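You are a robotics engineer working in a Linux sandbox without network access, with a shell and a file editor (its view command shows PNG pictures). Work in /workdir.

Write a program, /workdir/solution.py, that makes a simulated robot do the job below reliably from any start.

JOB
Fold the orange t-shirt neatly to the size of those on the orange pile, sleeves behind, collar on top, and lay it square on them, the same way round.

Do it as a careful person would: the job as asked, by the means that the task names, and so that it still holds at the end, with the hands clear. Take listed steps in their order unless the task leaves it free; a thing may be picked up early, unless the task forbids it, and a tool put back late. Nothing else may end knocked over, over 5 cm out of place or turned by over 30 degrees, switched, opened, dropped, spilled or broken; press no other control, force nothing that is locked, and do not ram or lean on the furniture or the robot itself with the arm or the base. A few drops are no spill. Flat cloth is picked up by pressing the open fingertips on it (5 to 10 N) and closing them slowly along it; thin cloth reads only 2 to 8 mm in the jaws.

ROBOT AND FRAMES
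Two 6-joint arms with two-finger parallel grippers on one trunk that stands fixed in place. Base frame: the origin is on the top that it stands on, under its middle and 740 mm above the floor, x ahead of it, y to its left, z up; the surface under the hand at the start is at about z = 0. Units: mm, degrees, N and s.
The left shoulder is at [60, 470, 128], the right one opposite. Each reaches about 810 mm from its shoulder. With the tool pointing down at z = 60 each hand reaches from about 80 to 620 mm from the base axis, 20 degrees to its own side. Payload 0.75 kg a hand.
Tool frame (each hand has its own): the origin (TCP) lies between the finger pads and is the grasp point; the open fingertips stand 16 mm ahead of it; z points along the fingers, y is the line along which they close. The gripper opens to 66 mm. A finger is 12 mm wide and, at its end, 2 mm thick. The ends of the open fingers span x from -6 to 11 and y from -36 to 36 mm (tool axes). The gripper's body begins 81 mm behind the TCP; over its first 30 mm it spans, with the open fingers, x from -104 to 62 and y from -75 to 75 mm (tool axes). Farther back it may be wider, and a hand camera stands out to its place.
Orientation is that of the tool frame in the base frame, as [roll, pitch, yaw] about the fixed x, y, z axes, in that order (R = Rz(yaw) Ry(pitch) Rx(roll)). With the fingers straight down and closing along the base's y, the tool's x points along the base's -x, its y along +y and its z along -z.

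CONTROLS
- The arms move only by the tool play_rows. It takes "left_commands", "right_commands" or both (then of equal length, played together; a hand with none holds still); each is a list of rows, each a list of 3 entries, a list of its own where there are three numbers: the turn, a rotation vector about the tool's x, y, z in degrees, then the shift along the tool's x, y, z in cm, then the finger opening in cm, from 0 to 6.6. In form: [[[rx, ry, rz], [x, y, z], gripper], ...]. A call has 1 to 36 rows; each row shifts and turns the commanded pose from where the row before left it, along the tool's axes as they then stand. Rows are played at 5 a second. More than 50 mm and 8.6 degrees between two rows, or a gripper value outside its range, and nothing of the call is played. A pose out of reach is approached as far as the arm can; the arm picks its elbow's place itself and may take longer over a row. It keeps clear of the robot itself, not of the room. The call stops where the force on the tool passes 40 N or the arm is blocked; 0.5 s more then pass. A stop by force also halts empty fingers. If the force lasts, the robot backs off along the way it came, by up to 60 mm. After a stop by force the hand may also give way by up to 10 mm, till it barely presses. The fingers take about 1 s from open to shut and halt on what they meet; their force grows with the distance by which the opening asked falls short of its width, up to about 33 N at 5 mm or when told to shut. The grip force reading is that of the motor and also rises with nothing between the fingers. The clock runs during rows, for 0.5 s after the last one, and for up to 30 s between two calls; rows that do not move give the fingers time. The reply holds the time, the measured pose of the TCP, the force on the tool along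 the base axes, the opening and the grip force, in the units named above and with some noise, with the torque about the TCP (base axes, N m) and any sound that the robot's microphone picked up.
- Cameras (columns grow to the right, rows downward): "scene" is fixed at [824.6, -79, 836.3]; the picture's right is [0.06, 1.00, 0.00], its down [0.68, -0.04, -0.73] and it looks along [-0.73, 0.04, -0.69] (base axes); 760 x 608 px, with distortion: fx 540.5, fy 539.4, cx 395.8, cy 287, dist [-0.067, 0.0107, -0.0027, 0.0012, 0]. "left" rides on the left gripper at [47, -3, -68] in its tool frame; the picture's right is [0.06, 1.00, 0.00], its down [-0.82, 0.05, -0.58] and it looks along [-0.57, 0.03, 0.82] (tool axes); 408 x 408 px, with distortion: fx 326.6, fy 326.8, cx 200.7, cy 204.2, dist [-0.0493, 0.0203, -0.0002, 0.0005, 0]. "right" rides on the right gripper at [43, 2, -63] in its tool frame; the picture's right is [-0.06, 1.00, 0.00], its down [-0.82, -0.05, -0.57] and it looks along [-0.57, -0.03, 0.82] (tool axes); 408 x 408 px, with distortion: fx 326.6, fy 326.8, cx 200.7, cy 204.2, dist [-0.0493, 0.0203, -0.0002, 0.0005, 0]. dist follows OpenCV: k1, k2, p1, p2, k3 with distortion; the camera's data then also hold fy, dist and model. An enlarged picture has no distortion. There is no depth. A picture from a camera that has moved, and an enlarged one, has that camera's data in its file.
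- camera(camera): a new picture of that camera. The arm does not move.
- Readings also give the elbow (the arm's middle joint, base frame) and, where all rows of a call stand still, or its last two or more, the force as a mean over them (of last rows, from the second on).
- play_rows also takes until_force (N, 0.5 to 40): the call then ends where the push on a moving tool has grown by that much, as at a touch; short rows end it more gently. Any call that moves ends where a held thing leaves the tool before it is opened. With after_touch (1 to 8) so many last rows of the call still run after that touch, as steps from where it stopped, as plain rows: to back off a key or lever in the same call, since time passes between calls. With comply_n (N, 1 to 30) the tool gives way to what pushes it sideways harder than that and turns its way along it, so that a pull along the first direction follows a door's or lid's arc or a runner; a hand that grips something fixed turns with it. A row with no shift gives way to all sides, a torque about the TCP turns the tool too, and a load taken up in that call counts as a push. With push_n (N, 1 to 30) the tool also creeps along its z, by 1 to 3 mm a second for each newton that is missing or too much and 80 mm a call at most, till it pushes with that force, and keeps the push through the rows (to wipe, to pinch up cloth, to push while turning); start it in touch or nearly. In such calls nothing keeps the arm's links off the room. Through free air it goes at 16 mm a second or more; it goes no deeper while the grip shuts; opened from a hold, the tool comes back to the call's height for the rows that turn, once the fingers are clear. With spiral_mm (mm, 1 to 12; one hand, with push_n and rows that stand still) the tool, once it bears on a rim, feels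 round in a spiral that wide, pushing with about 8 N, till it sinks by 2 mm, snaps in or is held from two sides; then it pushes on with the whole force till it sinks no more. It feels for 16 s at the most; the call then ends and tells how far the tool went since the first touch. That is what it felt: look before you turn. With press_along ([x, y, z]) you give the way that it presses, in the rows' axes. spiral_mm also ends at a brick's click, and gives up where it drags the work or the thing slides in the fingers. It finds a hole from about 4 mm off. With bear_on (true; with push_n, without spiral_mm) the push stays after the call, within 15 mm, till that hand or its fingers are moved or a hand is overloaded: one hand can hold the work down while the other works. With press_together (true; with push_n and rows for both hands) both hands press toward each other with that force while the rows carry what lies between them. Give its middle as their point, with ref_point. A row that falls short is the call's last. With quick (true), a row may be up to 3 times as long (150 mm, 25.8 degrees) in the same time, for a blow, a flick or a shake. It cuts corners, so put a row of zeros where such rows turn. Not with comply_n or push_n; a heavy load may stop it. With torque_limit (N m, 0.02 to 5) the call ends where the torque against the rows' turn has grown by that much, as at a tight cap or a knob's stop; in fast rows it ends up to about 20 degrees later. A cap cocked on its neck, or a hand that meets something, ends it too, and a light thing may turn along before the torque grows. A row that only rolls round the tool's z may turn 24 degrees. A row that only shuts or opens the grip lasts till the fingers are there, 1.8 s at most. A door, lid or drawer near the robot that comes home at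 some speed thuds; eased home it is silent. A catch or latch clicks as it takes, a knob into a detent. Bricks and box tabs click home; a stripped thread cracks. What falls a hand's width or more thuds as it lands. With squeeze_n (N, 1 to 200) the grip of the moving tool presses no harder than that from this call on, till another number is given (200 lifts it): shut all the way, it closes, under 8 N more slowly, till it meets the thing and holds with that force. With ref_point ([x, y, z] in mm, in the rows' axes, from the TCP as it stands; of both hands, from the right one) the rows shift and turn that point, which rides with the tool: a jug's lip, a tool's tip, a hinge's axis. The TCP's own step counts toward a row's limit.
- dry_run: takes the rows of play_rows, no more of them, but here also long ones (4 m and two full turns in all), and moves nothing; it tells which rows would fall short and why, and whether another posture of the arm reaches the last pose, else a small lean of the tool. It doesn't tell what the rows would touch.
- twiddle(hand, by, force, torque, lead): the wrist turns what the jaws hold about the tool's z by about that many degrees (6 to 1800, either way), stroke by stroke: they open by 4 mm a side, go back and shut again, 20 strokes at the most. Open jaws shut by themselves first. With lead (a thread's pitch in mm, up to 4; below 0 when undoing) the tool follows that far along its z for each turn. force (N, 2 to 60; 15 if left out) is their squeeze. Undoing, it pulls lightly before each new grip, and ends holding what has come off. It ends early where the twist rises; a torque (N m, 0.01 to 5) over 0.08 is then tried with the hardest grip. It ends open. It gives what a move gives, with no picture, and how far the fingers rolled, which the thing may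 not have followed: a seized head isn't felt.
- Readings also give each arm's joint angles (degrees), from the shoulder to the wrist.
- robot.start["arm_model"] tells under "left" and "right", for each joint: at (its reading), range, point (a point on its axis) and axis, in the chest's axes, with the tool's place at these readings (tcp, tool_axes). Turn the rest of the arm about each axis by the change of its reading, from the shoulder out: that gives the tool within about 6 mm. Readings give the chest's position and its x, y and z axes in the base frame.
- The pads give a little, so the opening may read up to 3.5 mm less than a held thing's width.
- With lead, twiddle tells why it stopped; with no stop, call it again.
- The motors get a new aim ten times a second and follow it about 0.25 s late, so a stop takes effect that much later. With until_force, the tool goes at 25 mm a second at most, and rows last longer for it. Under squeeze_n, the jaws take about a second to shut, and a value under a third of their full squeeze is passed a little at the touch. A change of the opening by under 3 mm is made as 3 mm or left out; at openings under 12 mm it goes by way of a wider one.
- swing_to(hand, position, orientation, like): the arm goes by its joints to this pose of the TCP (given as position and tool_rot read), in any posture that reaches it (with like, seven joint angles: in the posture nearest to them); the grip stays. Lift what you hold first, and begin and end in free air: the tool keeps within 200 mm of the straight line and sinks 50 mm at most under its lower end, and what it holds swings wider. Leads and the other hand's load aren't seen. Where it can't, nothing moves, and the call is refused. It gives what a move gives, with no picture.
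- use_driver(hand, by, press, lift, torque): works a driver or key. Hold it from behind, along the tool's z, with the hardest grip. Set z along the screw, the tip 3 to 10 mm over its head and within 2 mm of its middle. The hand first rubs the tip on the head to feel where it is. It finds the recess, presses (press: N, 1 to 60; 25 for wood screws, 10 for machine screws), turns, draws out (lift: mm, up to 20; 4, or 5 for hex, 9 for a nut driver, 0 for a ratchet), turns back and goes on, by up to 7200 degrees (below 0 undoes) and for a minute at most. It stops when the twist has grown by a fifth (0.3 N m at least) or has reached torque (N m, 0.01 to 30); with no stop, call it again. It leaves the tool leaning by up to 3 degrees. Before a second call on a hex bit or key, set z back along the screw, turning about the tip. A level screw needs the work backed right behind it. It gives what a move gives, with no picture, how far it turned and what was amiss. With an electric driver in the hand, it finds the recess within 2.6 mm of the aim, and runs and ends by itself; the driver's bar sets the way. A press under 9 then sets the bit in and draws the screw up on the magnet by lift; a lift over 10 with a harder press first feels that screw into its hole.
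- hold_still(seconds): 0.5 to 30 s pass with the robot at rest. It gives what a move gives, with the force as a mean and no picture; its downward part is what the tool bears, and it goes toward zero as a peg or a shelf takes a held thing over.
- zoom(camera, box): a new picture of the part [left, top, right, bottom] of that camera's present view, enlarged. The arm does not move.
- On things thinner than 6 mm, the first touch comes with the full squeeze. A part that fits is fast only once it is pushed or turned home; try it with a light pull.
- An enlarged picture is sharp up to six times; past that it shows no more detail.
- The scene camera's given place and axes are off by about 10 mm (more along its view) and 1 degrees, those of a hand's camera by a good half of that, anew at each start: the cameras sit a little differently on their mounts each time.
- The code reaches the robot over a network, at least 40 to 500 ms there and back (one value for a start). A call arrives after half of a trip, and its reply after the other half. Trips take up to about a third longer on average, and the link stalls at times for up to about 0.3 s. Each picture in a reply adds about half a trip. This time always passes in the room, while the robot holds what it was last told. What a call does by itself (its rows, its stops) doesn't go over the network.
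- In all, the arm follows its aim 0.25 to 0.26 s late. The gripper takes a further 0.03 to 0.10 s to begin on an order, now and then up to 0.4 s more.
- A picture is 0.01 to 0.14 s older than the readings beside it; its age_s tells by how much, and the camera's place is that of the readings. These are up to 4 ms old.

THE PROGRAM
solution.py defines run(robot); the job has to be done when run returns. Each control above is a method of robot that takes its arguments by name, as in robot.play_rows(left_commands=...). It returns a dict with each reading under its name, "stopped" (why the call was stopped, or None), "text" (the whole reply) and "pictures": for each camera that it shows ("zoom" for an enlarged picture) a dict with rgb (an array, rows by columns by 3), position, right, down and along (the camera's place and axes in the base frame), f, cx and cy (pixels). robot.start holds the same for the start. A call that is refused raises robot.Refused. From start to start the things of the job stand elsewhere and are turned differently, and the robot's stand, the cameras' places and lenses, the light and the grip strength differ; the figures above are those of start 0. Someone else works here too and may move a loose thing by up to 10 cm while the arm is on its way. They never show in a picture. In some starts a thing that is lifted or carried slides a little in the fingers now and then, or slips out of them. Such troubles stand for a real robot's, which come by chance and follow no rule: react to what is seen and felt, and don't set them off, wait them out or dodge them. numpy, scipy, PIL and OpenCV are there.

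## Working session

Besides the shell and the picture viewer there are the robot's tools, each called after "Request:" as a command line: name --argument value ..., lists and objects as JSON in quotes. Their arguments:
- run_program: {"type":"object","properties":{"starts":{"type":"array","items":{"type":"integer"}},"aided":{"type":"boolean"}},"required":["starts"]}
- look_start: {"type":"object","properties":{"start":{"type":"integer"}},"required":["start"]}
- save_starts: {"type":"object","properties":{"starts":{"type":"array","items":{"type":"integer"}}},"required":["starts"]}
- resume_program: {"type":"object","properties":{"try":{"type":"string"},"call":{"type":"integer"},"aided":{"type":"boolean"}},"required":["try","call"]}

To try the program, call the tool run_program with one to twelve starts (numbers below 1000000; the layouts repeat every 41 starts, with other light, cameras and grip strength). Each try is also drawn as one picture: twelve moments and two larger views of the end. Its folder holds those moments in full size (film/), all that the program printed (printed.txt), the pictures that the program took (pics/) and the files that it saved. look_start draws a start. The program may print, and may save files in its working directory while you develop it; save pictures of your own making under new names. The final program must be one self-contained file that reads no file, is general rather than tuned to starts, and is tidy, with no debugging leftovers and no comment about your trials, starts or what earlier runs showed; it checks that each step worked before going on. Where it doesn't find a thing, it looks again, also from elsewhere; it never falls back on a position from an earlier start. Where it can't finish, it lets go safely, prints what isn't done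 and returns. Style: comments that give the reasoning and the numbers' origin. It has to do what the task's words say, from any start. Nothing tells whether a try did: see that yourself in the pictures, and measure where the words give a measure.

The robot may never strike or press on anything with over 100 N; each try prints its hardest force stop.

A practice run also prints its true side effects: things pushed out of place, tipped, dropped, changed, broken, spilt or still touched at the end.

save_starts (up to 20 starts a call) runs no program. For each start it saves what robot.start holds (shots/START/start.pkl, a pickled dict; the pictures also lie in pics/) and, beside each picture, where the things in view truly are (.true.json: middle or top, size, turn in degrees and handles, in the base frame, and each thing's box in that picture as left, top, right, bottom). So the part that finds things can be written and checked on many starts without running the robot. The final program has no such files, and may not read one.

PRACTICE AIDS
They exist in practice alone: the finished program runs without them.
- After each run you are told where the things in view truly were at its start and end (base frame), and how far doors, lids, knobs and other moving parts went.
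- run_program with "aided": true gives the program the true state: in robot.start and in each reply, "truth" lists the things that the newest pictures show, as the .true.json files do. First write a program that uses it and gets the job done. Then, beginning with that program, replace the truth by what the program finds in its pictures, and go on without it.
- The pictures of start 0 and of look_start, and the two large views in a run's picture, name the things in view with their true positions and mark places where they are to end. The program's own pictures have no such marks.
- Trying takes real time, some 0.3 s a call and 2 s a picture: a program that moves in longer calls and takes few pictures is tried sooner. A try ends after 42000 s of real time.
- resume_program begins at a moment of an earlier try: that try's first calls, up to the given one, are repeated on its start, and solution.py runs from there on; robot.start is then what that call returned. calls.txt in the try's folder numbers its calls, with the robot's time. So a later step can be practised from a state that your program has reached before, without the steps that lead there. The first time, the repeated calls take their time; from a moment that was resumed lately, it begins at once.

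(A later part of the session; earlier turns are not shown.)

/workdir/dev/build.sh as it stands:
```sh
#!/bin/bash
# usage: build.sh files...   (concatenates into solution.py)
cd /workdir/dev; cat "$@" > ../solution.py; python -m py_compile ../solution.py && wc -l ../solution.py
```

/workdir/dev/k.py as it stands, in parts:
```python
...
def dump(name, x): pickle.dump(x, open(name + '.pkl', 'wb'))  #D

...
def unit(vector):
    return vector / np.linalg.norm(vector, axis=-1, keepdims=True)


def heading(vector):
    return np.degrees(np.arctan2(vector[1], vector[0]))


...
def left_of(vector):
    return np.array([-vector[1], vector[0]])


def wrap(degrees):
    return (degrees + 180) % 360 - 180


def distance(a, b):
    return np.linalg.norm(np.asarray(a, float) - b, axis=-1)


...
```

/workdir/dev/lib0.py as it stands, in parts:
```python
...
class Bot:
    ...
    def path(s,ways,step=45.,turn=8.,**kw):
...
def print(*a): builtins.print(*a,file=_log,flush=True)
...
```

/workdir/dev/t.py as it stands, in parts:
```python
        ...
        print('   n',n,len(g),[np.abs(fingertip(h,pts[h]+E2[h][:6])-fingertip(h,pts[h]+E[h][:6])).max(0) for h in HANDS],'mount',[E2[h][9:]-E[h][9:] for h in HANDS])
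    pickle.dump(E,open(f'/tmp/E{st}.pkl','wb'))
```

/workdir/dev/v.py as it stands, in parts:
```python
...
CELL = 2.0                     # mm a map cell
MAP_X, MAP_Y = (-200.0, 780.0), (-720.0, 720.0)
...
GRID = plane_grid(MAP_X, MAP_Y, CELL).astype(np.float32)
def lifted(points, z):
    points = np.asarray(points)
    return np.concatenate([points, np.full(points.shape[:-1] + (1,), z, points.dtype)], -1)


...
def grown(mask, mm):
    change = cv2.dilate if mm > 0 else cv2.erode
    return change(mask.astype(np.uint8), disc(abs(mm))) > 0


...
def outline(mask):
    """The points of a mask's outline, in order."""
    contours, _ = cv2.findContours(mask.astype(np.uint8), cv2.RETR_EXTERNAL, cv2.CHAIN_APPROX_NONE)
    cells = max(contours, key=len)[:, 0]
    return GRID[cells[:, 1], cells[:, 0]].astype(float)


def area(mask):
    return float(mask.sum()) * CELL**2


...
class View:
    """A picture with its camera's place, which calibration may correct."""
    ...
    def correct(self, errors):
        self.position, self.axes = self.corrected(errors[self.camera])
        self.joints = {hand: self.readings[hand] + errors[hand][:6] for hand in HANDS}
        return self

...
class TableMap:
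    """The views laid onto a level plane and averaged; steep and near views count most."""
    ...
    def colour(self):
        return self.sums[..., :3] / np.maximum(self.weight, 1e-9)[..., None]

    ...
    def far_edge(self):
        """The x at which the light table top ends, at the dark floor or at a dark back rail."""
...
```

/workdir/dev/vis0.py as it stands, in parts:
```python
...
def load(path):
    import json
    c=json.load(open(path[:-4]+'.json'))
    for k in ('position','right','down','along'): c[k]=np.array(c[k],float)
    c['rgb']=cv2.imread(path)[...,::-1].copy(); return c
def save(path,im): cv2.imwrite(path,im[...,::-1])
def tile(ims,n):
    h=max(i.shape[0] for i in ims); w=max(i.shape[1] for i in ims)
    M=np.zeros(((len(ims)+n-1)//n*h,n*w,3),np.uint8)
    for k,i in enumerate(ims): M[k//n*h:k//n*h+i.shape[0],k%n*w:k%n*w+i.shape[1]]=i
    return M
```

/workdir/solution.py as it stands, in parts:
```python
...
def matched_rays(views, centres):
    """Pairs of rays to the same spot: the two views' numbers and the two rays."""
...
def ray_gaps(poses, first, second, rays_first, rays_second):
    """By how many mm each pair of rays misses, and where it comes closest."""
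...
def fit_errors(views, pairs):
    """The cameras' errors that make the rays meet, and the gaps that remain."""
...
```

Request:
run_program --starts '[0,5,8,11,14,22,23,24,30,33,1,2]' --aided true

```text
start 0: the program ran to its end; ended at 150 s after 87 calls; force stops 0; side effects: none; picture: runs/008_start0/film.png
truly, at the start (base frame, mm): orange t-shirt middle [172.0, 59.0, 28.0], its own corners (two of the hem, then the upper outer ends) [[111.0, 81.0, 2.0], [133.0, -8.0, 2.0], [161.0, -37.0, 1.0], [134.0, 144.0, 1.0]], the middle of its top edge [270.0, 31.0, 2.0], 20% lying open; folded orange t-shirt middle [106.0, -209.0, 31.0], turned -59.0 degrees; folded orange t-shirt middle [108.0, -220.0, 10.0], turned -62.0 degrees
truly, at the end (base frame, mm): orange t-shirt middle [172.0, 59.0, 28.0], its own corners (two of the hem, then the upper outer ends) [[111.0, 81.0, 2.0], [133.0, -8.0, 2.0], [161.0, -37.0, 1.0], [134.0, 144.0, 1.0]], the middle of its top edge [270.0, 31.0, 2.0], 20% lying open; folded orange t-shirt middle [106.0, -209.0, 31.0], turned -59.0 degrees; folded orange t-shirt middle [108.0, -220.0, 10.0], turned -62.0 degrees

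start 5: the program ran to its end; ended at 123 s after 85 calls; force stops 0; side effects: none; picture: runs/008_start5/film.png
truly, at the start (base frame, mm): orange t-shirt middle [332.0, -153.0, 28.0], its own corners (two of the hem, then the upper outer ends) [[397.0, -155.0, 2.0], [348.0, -78.0, 2.0], [312.0, -59.0, 1.0], [395.0, -222.0, 1.0]], the middle of its top edge [230.0, -158.0, 2.0], 21% lying open; folded orange t-shirt middle [225.0, 249.0, 31.0], turned 93.0 degrees; folded orange t-shirt middle [224.0, 256.0, 10.0], turned 90.0 degrees
truly, at the end (base frame, mm): orange t-shirt middle [332.0, -153.0, 28.0], its own corners (two of the hem, then the upper outer ends) [[397.0, -155.0, 2.0], [348.0, -78.0, 2.0], [312.0, -59.0, 1.0], [395.0, -222.0, 1.0]], the middle of its top edge [230.0, -158.0, 2.0], 21% lying open; folded orange t-shirt middle [225.0, 249.0, 31.0], turned 93.0 degrees; folded orange t-shirt middle [224.0, 256.0, 10.0], turned 90.0 degrees

start 8: the program ran to its end; ended at 160 s after 85 calls; force stops 0; side effects: none; picture: runs/008_start8/film.png
truly, at the start (base frame, mm): orange t-shirt middle [238.0, -16.0, 28.0], its own corners (two of the hem, then the upper outer ends) [[301.0, -33.0, 2.0], [272.0, 54.0, 2.0], [241.0, 81.0, 1.0], [283.0, -98.0, 1.0]], the middle of its top edge [138.0, 3.0, 2.0], 20% lying open; folded orange t-shirt middle [309.0, 410.0, 31.0], turned 102.0 degrees; folded orange t-shirt middle [307.0, 412.0, 10.0], turned 99.0 degrees
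truly, at the end (base frame, mm): orange t-shirt middle [238.0, -16.0, 28.0], its own corners (two of the hem, then the upper outer ends) [[301.0, -33.0, 2.0], [272.0, 54.0, 2.0], [241.0, 81.0, 1.0], [283.0, -98.0, 1.0]], the middle of its top edge [138.0, 3.0, 2.0], 20% lying open; folded orange t-shirt middle [309.0, 410.0, 31.0], turned 102.0 degrees; folded orange t-shirt middle [307.0, 412.0, 10.0], turned 99.0 degrees

start 11: the program ran to its end; ended at 120 s after 86 calls; force stops 0; side effects: none; picture: runs/008_start11/film.png
truly, at the start (base frame, mm): orange t-shirt middle [423.0, -30.0, 28.0], its own corners (two of the hem, then the upper outer ends) [[484.0, -54.0, 2.0], [464.0, 36.0, 2.0], [437.0, 66.0, 1.0], [459.0, -116.0, 1.0]], the middle of its top edge [326.0, 0.0, 2.0], 21% lying open; folded orange t-shirt middle [316.0, 475.0, 31.0], turned 63.0 degrees; folded orange t-shirt middle [323.0, 476.0, 10.0], turned 61.0 degrees
truly, at the end (base frame, mm): orange t-shirt middle [423.0, -30.0, 28.0], its own corners (two of the hem, then the upper outer ends) [[484.0, -54.0, 2.0], [464.0, 36.0, 2.0], [437.0, 66.0, 1.0], [459.0, -116.0, 1.0]], the middle of its top edge [326.0, 0.0, 2.0], 21% lying open; folded orange t-shirt middle [316.0, 475.0, 31.0], turned 63.0 degrees; folded orange t-shirt middle [323.0, 476.0, 10.0], turned 61.0 degrees

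start 14: the program ran to its end; ended at 114 s after 85 calls; force stops 0; side effects: none; picture: runs/008_start14/film.png
truly, at the start (base frame, mm): orange t-shirt middle [252.0, -60.0, 28.0], its own corners (two of the hem, then the upper outer ends) [[312.0, -86.0, 2.0], [296.0, 4.0, 2.0], [270.0, 35.0, 1.0], [284.0, -147.0, 1.0]], the middle of its top edge [157.0, -25.0, 2.0], 20% lying open; folded orange t-shirt middle [243.0, 215.0, 31.0], turned 87.0 degrees; folded orange t-shirt middle [245.0, 226.0, 10.0], turned 84.0 degrees
truly, at the end (base frame, mm): orange t-shirt middle [252.0, -60.0, 28.0], its own corners (two of the hem, then the upper outer ends) [[312.0, -86.0, 2.0], [296.0, 4.0, 2.0], [270.0, 35.0, 1.0], [284.0, -147.0, 1.0]], the middle of its top edge [157.0, -25.0, 2.0], 20% lying open; folded orange t-shirt middle [243.0, 215.0, 31.0], turned 87.0 degrees

start 22: the program ran to its end; ended at 152 s after 86 calls; force stops 0; side effects: none; picture: runs/008_start22/film.png
truly, at the start (base frame, mm): orange t-shirt middle [193.0, -220.0, 28.0], its own corners (two of the hem, then the upper outer ends) [[243.0, -262.0, 2.0], [253.0, -171.0, 2.0], [237.0, -134.0, 1.0], [199.0, -313.0, 1.0]], the middle of its top edge [111.0, -160.0, 2.0], 20% lying open; folded orange t-shirt middle [264.0, 105.0, 31.0], turned 78.0 degrees; folded orange t-shirt middle [267.0, 115.0, 10.0], turned 75.0 degrees
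truly, at the end (base frame, mm): orange t-shirt middle [193.0, -220.0, 28.0], its own corners (two of the hem, then the upper outer ends) [[243.0, -262.0, 2.0], [253.0, -171.0, 2.0], [237.0, -134.0, 1.0], [199.0, -313.0, 1.0]], the middle of its top edge [111.0, -160.0, 2.0], 20% lying open; folded orange t-shirt middle [264.0, 105.0, 31.0], turned 78.0 degrees; folded orange t-shirt middle [267.0, 115.0, 10.0], turned 75.0 degrees

start 23: the program ran to its end; ended at 143 s after 82 calls; force stops 0; side effects: none; picture: runs/008_start23/film.png
truly, at the start (base frame, mm): orange t-shirt middle [357.0, -285.0, 28.0], its own corners (two of the hem, then the upper outer ends) [[413.0, -319.0, 2.0], [407.0, -227.0, 2.0], [385.0, -193.0, 1.0], [379.0, -376.0, 1.0]], the middle of its top edge [265.0, -241.0, 2.0], 20% lying open; folded orange t-shirt middle [247.0, 206.0, 31.0], turned 63.0 degrees; folded orange t-shirt middle [254.0, 208.0, 10.0], turned 60.0 degrees
truly, at the end (base frame, mm): orange t-shirt middle [357.0, -285.0, 28.0], its own corners (two of the hem, then the upper outer ends) [[413.0, -319.0, 2.0], [407.0, -227.0, 2.0], [385.0, -193.0, 1.0], [379.0, -376.0, 1.0]], the middle of its top edge [265.0, -241.0, 2.0], 20% lying open; folded orange t-shirt middle [247.0, 206.0, 31.0], turned 63.0 degrees; folded orange t-shirt middle [254.0, 208.0, 10.0], turned 60.0 degrees

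start 24: the program ran to its end; ended at 115 s after 86 calls; force stops 0; side effects: none; picture: runs/008_start24/film.png
truly, at the start (base frame, mm): orange t-shirt middle [87.0, -208.0, 28.0], its own corners (two of the hem, then the upper outer ends) [[152.0, -220.0, 2.0], [115.0, -136.0, 2.0], [82.0, -112.0, 1.0], [139.0, -286.0, 1.0]], the middle of its top edge [-14.0, -198.0, 2.0], 20% lying open
truly, at the end (base frame, mm): orange t-shirt middle [87.0, -208.0, 28.0], its own corners (two of the hem, then the upper outer ends) [[152.0, -220.0, 2.0], [115.0, -136.0, 2.0], [82.0, -112.0, 1.0], [139.0, -286.0, 1.0]], the middle of its top edge [-14.0, -198.0, 2.0], 20% lying open; folded orange t-shirt middle [33.0, 215.0, 31.0], turned 119.0 degrees; folded orange t-shirt middle [31.0, 226.0, 10.0], turned 116.0 degrees

start 30: the program ran to its end; ended at 125 s after 84 calls; force stops 0; side effects: none; picture: runs/008_start30/film.png
truly, at the start (base frame, mm): orange t-shirt middle [214.0, -77.0, 28.0], its own corners (two of the hem, then the upper outer ends) [[279.0, -87.0, 2.0], [240.0, -4.0, 2.0], [207.0, 19.0, 1.0], [268.0, -154.0, 1.0]], the middle of its top edge [113.0, -68.0, 2.0], 20% lying open; folded orange t-shirt middle [246.0, 280.0, 31.0], turned 118.0 degrees; folded orange t-shirt middle [244.0, 291.0, 10.0], turned 116.0 degrees
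truly, at the end (base frame, mm): orange t-shirt middle [214.0, -77.0, 28.0], its own corners (two of the hem, then the upper outer ends) [[279.0, -87.0, 2.0], [240.0, -4.0, 2.0], [207.0, 19.0, 1.0], [268.0, -154.0, 1.0]], the middle of its top edge [113.0, -68.0, 2.0], 20% lying open; folded orange t-shirt middle [246.0, 280.0, 31.0], turned 118.0 degrees; folded orange t-shirt middle [244.0, 291.0, 10.0], turned 116.0 degrees

start 33: the program ran to its end; ended at 119 s after 85 calls; force stops 0; side effects: none; picture: runs/008_start33/film.png
truly, at the start (base frame, mm): orange t-shirt middle [105.0, 179.0, 28.0], its own corners (two of the hem, then the upper outer ends) [[42.0, 196.0, 2.0], [71.0, 109.0, 2.0], [102.0, 82.0, 1.0], [60.0, 261.0, 1.0]], the middle of its top edge [205.0, 160.0, 2.0], 21% lying open; folded orange t-shirt middle [180.0, -186.0, 31.0], turned -78.0 degrees; folded orange t-shirt middle [182.0, -188.0, 10.0], turned -81.0 degrees
truly, at the end (base frame, mm): orange t-shirt middle [105.0, 179.0, 28.0], its own corners (two of the hem, then the upper outer ends) [[42.0, 196.0, 2.0], [71.0, 109.0, 2.0], [102.0, 82.0, 1.0], [60.0, 261.0, 1.0]], the middle of its top edge [205.0, 160.0, 2.0], 21% lying open; folded orange t-shirt middle [180.0, -186.0, 31.0], turned -78.0 degrees; folded orange t-shirt middle [182.0, -188.0, 10.0], turned -81.0 degrees

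start 1: the program ran to its end; ended at 112 s after 82 calls; force stops 0; side effects: none; picture: runs/008_start1/film.png
truly, at the start (base frame, mm): orange t-shirt middle [427.0, 47.0, 28.0], its own corners (two of the hem, then the upper outer ends) [[492.0, 49.0, 2.0], [438.0, 124.0, 2.0], [401.0, 140.0, 1.0], [494.0, -18.0, 1.0]], the middle of its top edge [325.0, 36.0, 2.0], 21% lying open; folded orange t-shirt middle [314.0, 391.0, 31.0], turned 84.0 degrees; folded orange t-shirt middle [316.0, 404.0, 10.0], turned 81.0 degrees
truly, at the end (base frame, mm): orange t-shirt middle [427.0, 47.0, 28.0], its own corners (two of the hem, then the upper outer ends) [[492.0, 49.0, 2.0], [438.0, 124.0, 2.0], [401.0, 140.0, 1.0], [494.0, -18.0, 1.0]], the middle of its top edge [325.0, 36.0, 2.0], 21% lying open; folded orange t-shirt middle [314.0, 391.0, 31.0], turned 84.0 degrees

start 2: the program ran to its end; ended at 117 s after 82 calls; force stops 0; side effects: none; picture: runs/008_start2/film.png
truly, at the start (base frame, mm): orange t-shirt middle [366.0, -32.0, 28.0], its own corners (two of the hem, then the upper outer ends) [[424.0, -62.0, 2.0], [413.0, 29.0, 2.0], [388.0, 62.0, 1.0], [393.0, -121.0, 1.0]], the middle of its top edge [272.0, 7.0, 2.0], 20% lying open; folded orange t-shirt middle [310.0, 346.0, 31.0], turned 61.0 degrees; folded orange t-shirt middle [317.0, 348.0, 10.0], turned 59.0 degrees
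truly, at the end (base frame, mm): orange t-shirt middle [366.0, -32.0, 28.0], its own corners (two of the hem, then the upper outer ends) [[424.0, -62.0, 2.0], [413.0, 29.0, 2.0], [388.0, 62.0, 1.0], [393.0, -121.0, 1.0]], the middle of its top edge [272.0, 7.0, 2.0], 20% lying open; folded orange t-shirt middle [310.0, 346.0, 31.0], turned 61.0 degrees; folded orange t-shirt middle [317.0, 348.0, 10.0], turned 59.0 degrees
```

```bash
cd /workdir/dev; cat ../runs/008_start0/log.txt | grep -v play; grep -h -E "TROUBLE|survey|views" ../runs/008_*/log.txt | tr '\n' ';'; cat > d.py <<'EOF'
# offline helpers
import sys,os
os.chdir('/tmp')
exec(''.join(open('/workdir/dev/'+f).read() for f in os.environ.get('MODS','k.py v.py c.py y.py').split()))
sys.path.insert(0,'/workdir/dev')
from vis0 import tile,save
def mkview(d):
    v=View.__new__(View); v.__dict__.update(d); return v
def show(im):
    "map image -> picture with +x up, +y left"
    im=np.asarray(im)
    if im.dtype==bool: im=im*255
    im=np.clip(im,0,255).astype(np.uint8)
    if im.ndim==2: im=np.dstack([im]*3)
    return np.ascontiguousarray(im[::-1,::-1])
def px(p):
    p=np.asarray(p,float); return np.stack([GRID.shape[1]-1-(p[...,1]-MAP_Y[0])/CELL,GRID.shape[0]-1-(p[...,0]-MAP_X[0])/CELL],-1)
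def ipx(p): return tuple(int(round(v)) for v in px(p))
EOF
python - <<'EOF'
exec(open('/workdir/dev/d.py').read())
ims=[]
for st in [0, 5, 8, 11, 14, 22, 23, 24, 30, 33, 1, 2]:
    D=pickle.load(open(f'/workdir/runs/008_start{st}/views.pkl','rb'))
    V=[mkview(d) for d in D['survey']]
    t=time.time(); T=TableMap(V,20.); print(st,len(V),time.time()-t,T.far_edge())
    im=show(T.colour*np.where(T.well_seen,1,.6)[...,None]); cv2.putText(im,str(st),(5,25),0,1,(255,0,0),2); ims.append(cv2.resize(im,None,fx=.7,fy=.7,interpolation=cv2.INTER_AREA))
save('/tmp/a.png',tile(ims,3))
EOF
```

```text
file # Notes (dev files i
survey 9 42.8
[array([172.,  59.]), array([ 106., -209.])]
views 19 149.4
survey 9 42.8;views 19 149.4;survey 8 31.3;views 19 111.4;survey 9 36.4;views 19 119.5;survey 9 36.7;views 19 113.9;survey 8 31.7;views 19 116.7;survey 9 40.2;views 19 151.0;survey 8 36.4;views 19 142.5;survey 9 34.2;views 19 114.9;survey 9 46.5;views 18 124.3;survey 9 37.5;views 19 118.6;survey 9 33.9;views 19 123.0;survey 9 49.7;views 19 158.8;0 9 0.6020333766937256 634.0
5 9 0.5348138809204102 520.0
8 9 0.5275425910949707 490.0
11 9 0.5632956027984619 606.0
14 9 0.644115686416626 506.0
22 9 0.5683152675628662 436.0
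23 8 0.4639585018157959 524.0
24 9 0.5349969863891602 284.0
30 9 0.6002652645111084 450.0
33 9 0.5353150367736816 664.0
1 8 0.5068409442901611 594.0
2 8 0.4904801845550537 590.0
```

View /tmp/a.png

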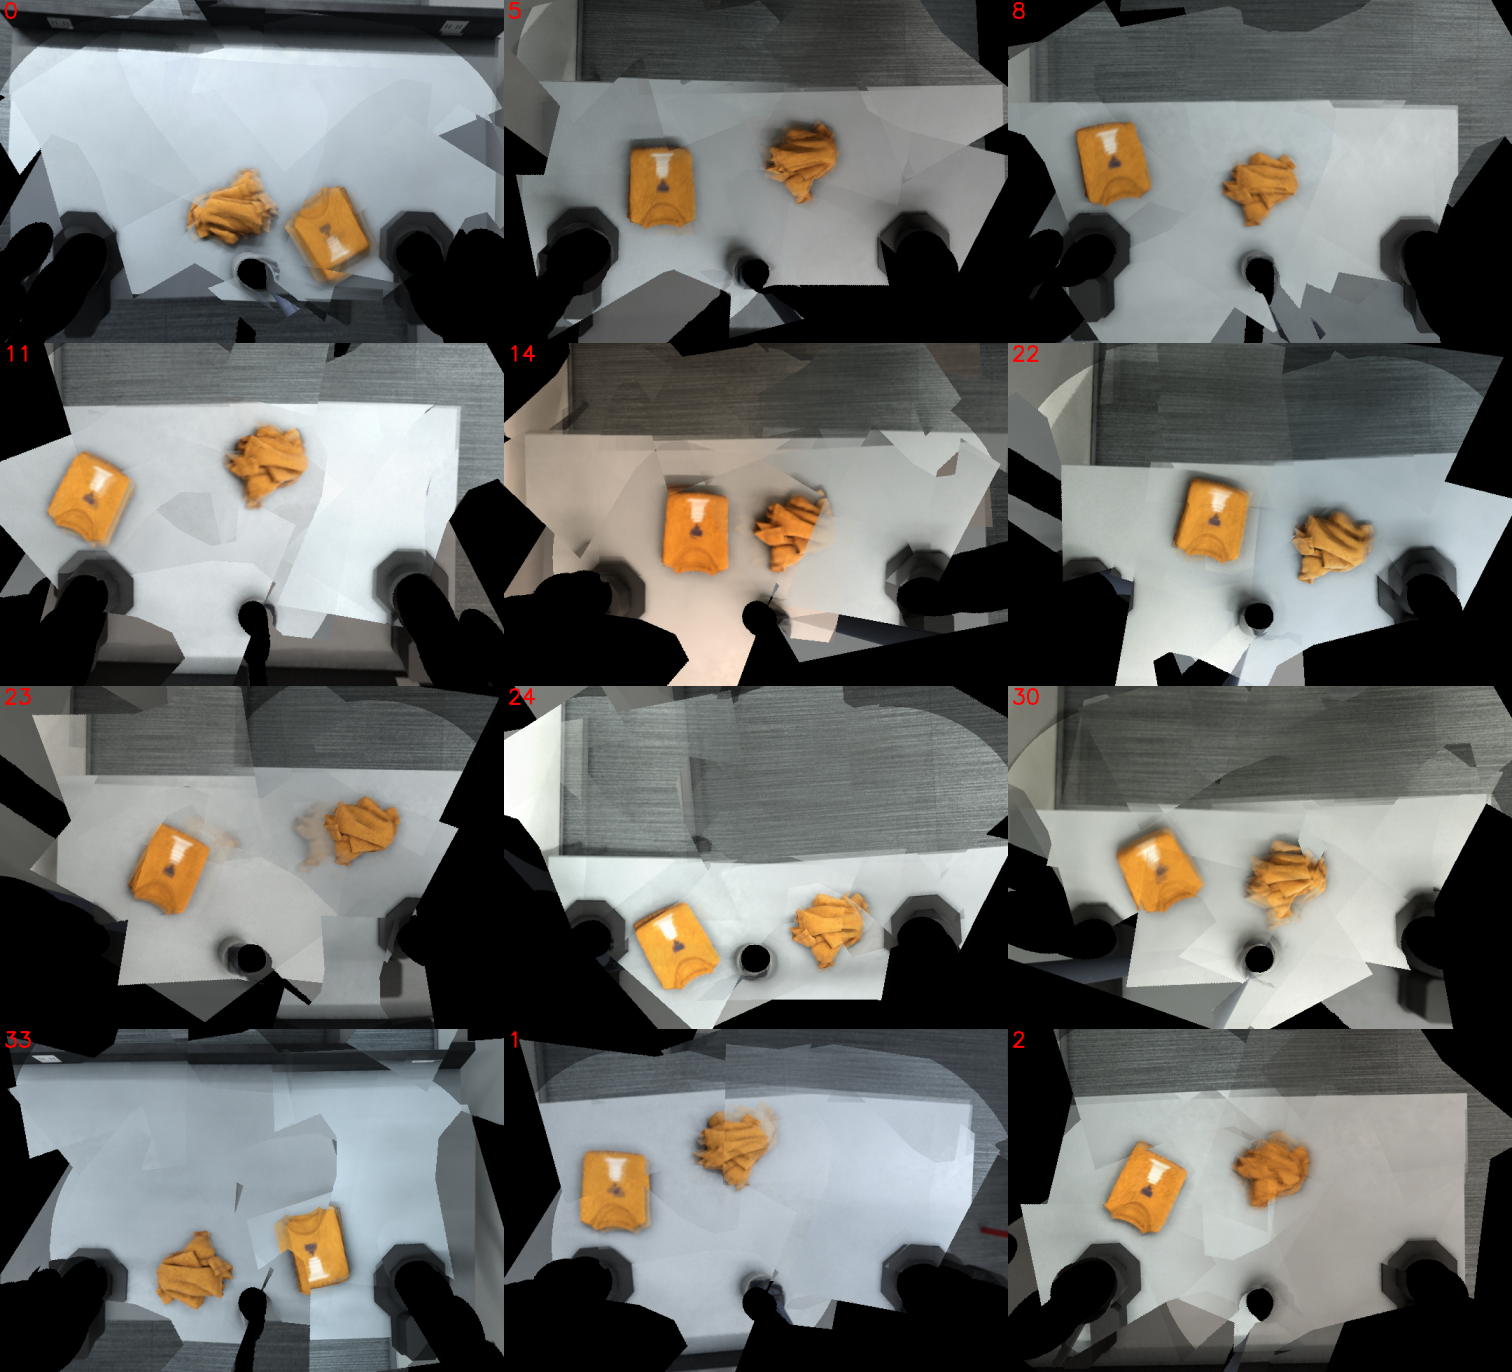

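```bash
cd /workdir/dev; python - <<'EOF'
exec(open('/workdir/dev/d.py').read())
ims=[]
for st in [0, 5, 8, 11, 14, 22, 23, 24, 30, 33, 1, 2]:
    D=pickle.load(open(f'/workdir/runs/008_start{st}/views.pkl','rb'))
    V=[mkview(d) for d in D['survey']+D['views']]
    T=D['truth']; cs=[np.array(t['centre'][:2]) for t in T[:2]]
    if len(cs)<2: cs.append(np.array([33.,215]))
    t=time.time(); P=matched_rays(V,cs); t1=time.time(); E,g=fit_errors(V,P); print(st,len(g),'gap',np.median(g).round(2),(g<1.5).mean().round(2),'time',round(t1-t,1),round(time.time()-t1,1))
    for v in V: v.correct(E)
    gap,pts=ray_gaps([(v.position,v.axes) for v in V],*P); ok=np.abs(gap)<1.5
    on=ok&(distance(pts[:,:2],cs[1])<80); hp=ok&(distance(pts[:,:2],cs[0])<140)
    print('   pile z',on.sum(),np.percentile(pts[on,2],[10,50,90]),'heap',np.percentile(pts[hp,2],[1,5,50,99]), E['left'][:6],E['right'][:6])
    pickle.dump(E,open(f'/tmp/E{st}.pkl','wb'))
    M=TableMap(V,40.)
    im=show(M.colour); c=ipx(cs[1]); im=np.pad(im,((100,100),(100,100),(0,0)))[c[1]+10:c[1]+190,c[0]+10:c[0]+190]
    im=cv2.resize(im,None,fx=2,fy=2); cv2.putText(im,str(st),(5,25),0,1,(255,0,0),2); ims.append(im)
save('/tmp/a.png',tile(ims,4))
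EOF
```

```text
0 8768 gap 0.47 0.86 time 4.5 2.3
   pile z 2339 [33.8 36.6 40.3] heap [10.9 25.5 67.5 76.6] [ 0.4  0.  -0.2  0.4  1.9 -2.4] [ 0.1 -0.4 -0.   1.5 -0.7 -1.1]
5 6507 gap 0.52 0.84 time 3.3 2.2
   pile z 291 [33.  37.7 41.3] heap [10.  19.2 67.9 75.6] [ 0.  -0.2 -0.1 -1.3 -0.8 -2.2] [ 0.9 -0.1 -0.  -3.4  0.5  0.8]
8 7271 gap 0.44 0.86 time 3.1 2.2
   pile z 341 [32.4 35.6 37.8] heap [11.9 31.3 68.4 75.3] [-0.  -0.5 -0.  -1.7 -1.5  0.2] [ 0.4  0.3 -0.1 -2.6  0.7 -1.7]
11 4581 gap 0.6 0.8 time 3.2 2.1
   pile z 176 [35.7 38.6 43.6] heap [11.3 21.4 68.7 81.3] [-0.1 -0.3 -0.1  1.1  2.  -0.2] [-0.1 -0.4 -0.3  1.6  0.3 -2.2]
14 6188 gap 0.56 0.83 time 3.0 2.1
   pile z 509 [32.6 36.6 41.2] heap [10.1 19.6 64.3 75.8] [-0.9  0.2 -0.   3.5  2.6 -0.5] [-1.8 -0.2  0.3  5.5  1.5 -0.3]
22 7117 gap 0.55 0.84 time 3.4 2.5
   pile z 2993 [31. 34. 38.] heap [10.5 24.  64.9 73.2] [-0.   0.4 -0.4 -0.5 -0.4 -2.7] [ 0.4  0.2  0.2 -2.1 -0.2  2.4]
23 5118 gap 0.7 0.79 time 2.9 2.5
   pile z 2113 [34.2 37.3 41.2] heap [ 6.6 21.6 67.  82.3] [ 0.8 -0.6  0.7 -3.6 -1.8  0.9] [-1.5 -0.4  0.2  4.   1.4  0.3]
24 6966 gap 0.43 0.86 time 3.3 2.5
   pile z 196 [35.  36.4 40.6] heap [10.8 22.2 65.9 74.8] [ 0.1  0.  -0.3  0.3  0.2 -1. ] [ 0.6  0.4 -0.4 -1.4 -0.7  4. ]
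30 4793 gap 0.49 0.84 time 2.9 2.0
   pile z 283 [31.8 34.3 38.3] heap [ 8.6 19.  63.1 74.1] [-0.7  0.1  0.2  0.9 -1.1 -1.7] [-0.6  0.4 -0.3  1.   1.   3.5]
33 5751 gap 0.48 0.87 time 3.3 1.9
   pile z 495 [32.1 36.3 39.9] heap [11.4 25.5 64.8 75.5] [-1.9  0.8 -0.6  4.1 -0.6 -0.4] [-0.   0.5 -0.3 -1.9  1.8  0.9]
1 5599 gap 0.64 0.8 time 3.1 2.9
   pile z 297 [28.3 34.  38.6] heap [ 7.  20.  62.7 75.1] [ 2.5  0.2 -0.2 -3.   3.2  2.5] [ 0.4  0.2 -0.5  2.  -2.8 -2.7]
2 7633 gap 0.43 0.88 time 3.4 2.2
   pile z 498 [34.5 36.7 40.5] heap [10.4 25.5 68.9 75.5] [ 0.6 -0.2 -0.1 -1.   2.5  1.2] [ 0.2 -0.3  0.3 -0.1  0.3  1.2]
```

View /tmp/a.png

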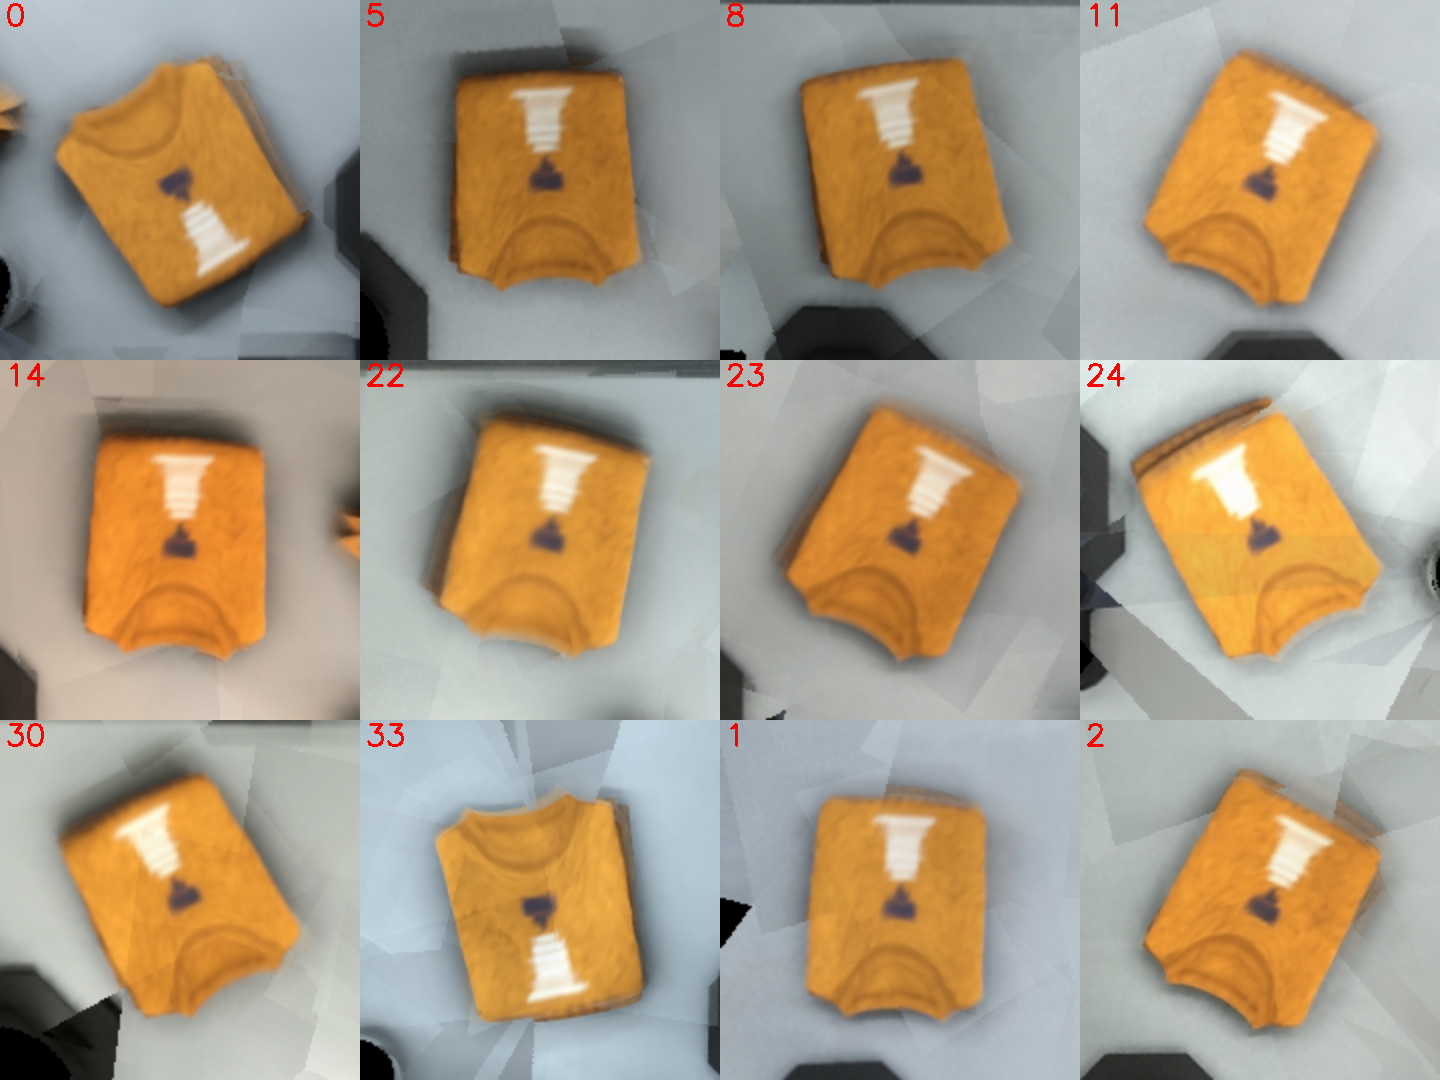

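```bash
cd /workdir/dev; cat > p.py <<'EOF'


# ---------------------------------------------------------------------------
# The pile
# ---------------------------------------------------------------------------

SMALLEST_GARMENT = 12000.0  # mm^2 of table that even a tight heap covers


def pieces(mask, neck=0):
    """The mask's garments, largest first, holes filled and parted where thinner than twice neck."""
    mask = ndimage.binary_fill_holes(mask)
    cores, count = ndimage.label(grown(mask, -neck) if neck else mask)
    nearest = ndimage.distance_transform_edt(cores == 0, return_distances=False, return_indices=True)
    owner = cores[tuple(nearest)] * mask
    found = []
    for number in np.nonzero(np.bincount(owner.ravel())[1:] * CELL**2 > SMALLEST_GARMENT)[0] + 1:
        parts, _ = ndimage.label(owner == number)
        found.append(parts == 1 + np.argmax(np.bincount(parts.ravel())[1:]))
    return sorted(found, key=area, reverse=True)


def middle_of(mask):
    return GRID[mask].mean(0).astype(float)


def print_marks(table, mask):
    """The light and the dark part of the print on a garment."""
    inner = grown(mask, -6) & ~table.orange
    red, blue = table.colour[..., 0], table.colour[..., 2]
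    cloth_red = np.median(red[mask])
    return (grown(grown(inner & (blue > 0.7 * cloth_red), -2), 2),
            grown(grown(inner & (red < 0.7 * cloth_red), -2), 2))


class Stack:
    """A folded shirt or a pile of them: a box with its collar toward up."""

    def __init__(self, centre, up, width, length, top):
        self.centre, self.up, self.width, self.length, self.top = centre, up, width, length, top

    @classmethod
    def around(cls, mask, up, top):
        """The box round a mask, squared to its long sides, which run roughly along up."""
        points = outline(mask)
        for _ in range(2):
            along, across = ((points - middle_of(mask)) @ np.array([up, left_of(up)]).T).T
            middle = np.abs(along) < 0.33 * np.ptp(along)
            slopes = [np.polyfit(along[middle & side], across[middle & side], 1)[0] for side in (across > 0, across < 0)]
            up = unit(up + np.mean(slopes) * left_of(up))
        axes = np.array([up, left_of(up)])
        low, high = np.percentile(points @ axes.T, [1, 99], axis=0)
        return cls((low + high) / 2 @ axes, up, (high - low)[1], (high - low)[0], top)

    def corners(self, margin=0.0):
        reach = np.array([self.up * (self.length / 2 + margin), left_of(self.up) * (self.width / 2 + margin)])
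        return self.centre + np.array([[1, 1], [1, -1], [-1, -1], [-1, 1]]) @ reach

    def box(self, margin):
        return np.vstack([lifted(self.corners(margin), z) for z in (0.0, self.top)])


def squareness(mask):
    return area(mask) / np.prod(cv2.minAreaRect(outline(mask).astype(np.float32))[1])


def printed_stack(table, mask):
    """The folded shirt that mask shows, or None. The print's dark part lies nearer to the collar."""
    light, dark = print_marks(table, mask)
    if squareness(mask) < 0.8 or area(light) < 400 or area(dark) < 100:
        return None
    return Stack.around(mask, unit(middle_of(dark) - middle_of(light)), table.z)


def find_pile(table):
    """The pile and the other garments on a map."""
    garments = sorted(pieces(table.orange, neck=35), key=squareness, reverse=True)
    for number, mask in enumerate(garments):
        if pile := printed_stack(table, mask):
            return pile, garments[:number] + garments[number + 1:]
    return None, garments
EOF
MODS="k.py v.py c.py y.py p.py" python - <<'EOF'
exec(open('/workdir/dev/d.py').read())
for st in [0, 5, 8, 11, 14, 22, 23, 24, 30, 33, 1, 2]:
    D=pickle.load(open(f'/workdir/runs/008_start{st}/views.pkl','rb'))
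    S=[mkview(d) for d in D['survey']]; V=S+[mkview(d) for d in D['views']]
    T=D['truth']
    if len(T)<2: T.append(dict(centre=[33,215],yaw=119))
    for k in range(2):
        if k:
            E=pickle.load(open(f'/tmp/E{st}.pkl','rb'))
            for v in V: v.correct(E)
        M=TableMap(V if k else S,35.); p,g=find_pile(M)
        print(st,k,p.centre-T[1]['centre'][:2],'%.1f'%wrap(heading(p.up)-90-T[1]['yaw']),'%.0f %.0f'%(p.width,p.length),[(middle_of(m)-T[0]['centre'][:2],round(squareness(m),2)) for m in g],[round(squareness(m),2) for m in pieces(M.orange,35)],M.far_edge())
EOF
```

```text
0 0 [ 10.6 -17.3] -4.2 182 238 [(array([ 2.7, -1.7]), np.float64(0.7))] [np.float64(0.8), np.float64(0.7)] 624.0
0 1 [ 0.2 -3.3] 0.0 191 219 [(array([-5.7,  2.2]), np.float64(0.73))] [np.float64(0.89), np.float64(0.73)] 612.0
5 0 [20.7 21. ] -3.0 188 229 [(array([-11.2,  13.8]), np.float64(0.68))] [np.float64(0.88), np.float64(0.68)] 514.0
5 1 [4.7 0.4] -0.9 186 218 [(array([ 1.5, -3.7]), np.float64(0.72))] [np.float64(0.9), np.float64(0.72)] 524.0
8 0 [ 6.8 10.5] 0.3 185 222 [(array([ 9.1, 15.3]), np.float64(0.74))] [np.float64(0.9), np.float64(0.74)] 484.0
8 1 [9.5 0.5] -1.3 185 219 [(array([ 1.4, -0.4]), np.float64(0.74))] [np.float64(0.9), np.float64(0.74)] 478.0
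11 0 [ 24.8 -15.4] 1.2 175 224 [(array([ 11.4, -12.1]), np.float64(0.72))] [np.float64(0.9), np.float64(0.72)] 604.0
11 1 [0.8 0.3] 1.4 178 223 [(array([-1.6,  2.5]), np.float64(0.72))] [np.float64(0.91), np.float64(0.72)] 574.0
14 0 [ -8.5 -45.4] 0.3 183 230 [(array([ -9.4, -31.4]), np.float64(0.62))] [np.float64(0.91), np.float64(0.62)] 506.0
14 1 [-4.7  3.8] 0.6 182 221 [(array([-3.1,  4.1]), np.float64(0.74))] [np.float64(0.92), np.float64(0.74)] 472.0
22 0 [ 6.6 32. ] -0.9 184 214 [(array([ 8.4, 17.4]), np.float64(0.71))] [np.float64(0.92), np.float64(0.71)] 434.0
22 1 [ 6.3 -1. ] -2.6 191 222 [(array([ 6.2, -2.8]), np.float64(0.76))] [np.float64(0.89), np.float64(0.76)] 430.0
23 0 [ 5.6 31.2] 1.7 175 221 [(array([ 13. , -28.7]), np.float64(0.71))] [np.float64(0.93), np.float64(0.71)] 536.0
23 1 [ 4.1 -0.6] -1.4 187 220 [(array([-1.6, -0. ]), np.float64(0.7))] [np.float64(0.9), np.float64(0.7)] 524.0
24 0 [ 8.9 11.3] 0.1 175 231 [(array([ 5.9, -7.9]), np.float64(0.68))] [np.float64(0.91), np.float64(0.68)] 290.0
24 1 [12.3  5.9] 1.1 178 236 [(array([6.5, 1.3]), np.float64(0.74))] [np.float64(0.91), np.float64(0.74)] 290.0
30 0 [-1.8  9.2] 1.6 198 210 [(array([14.6,  1.4]), np.float64(0.67))] [np.float64(0.85), np.float64(0.67)] 446.0
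30 1 [5.1 3.2] -0.2 184 221 [(array([1.6, 0.7]), np.float64(0.71))] [np.float64(0.9), np.float64(0.71)] 428.0Traceback (most recent call last):
  File "<stdin>", line 12, in <module>
AttributeError: 'NoneType' object has no attribute 'centre'
```

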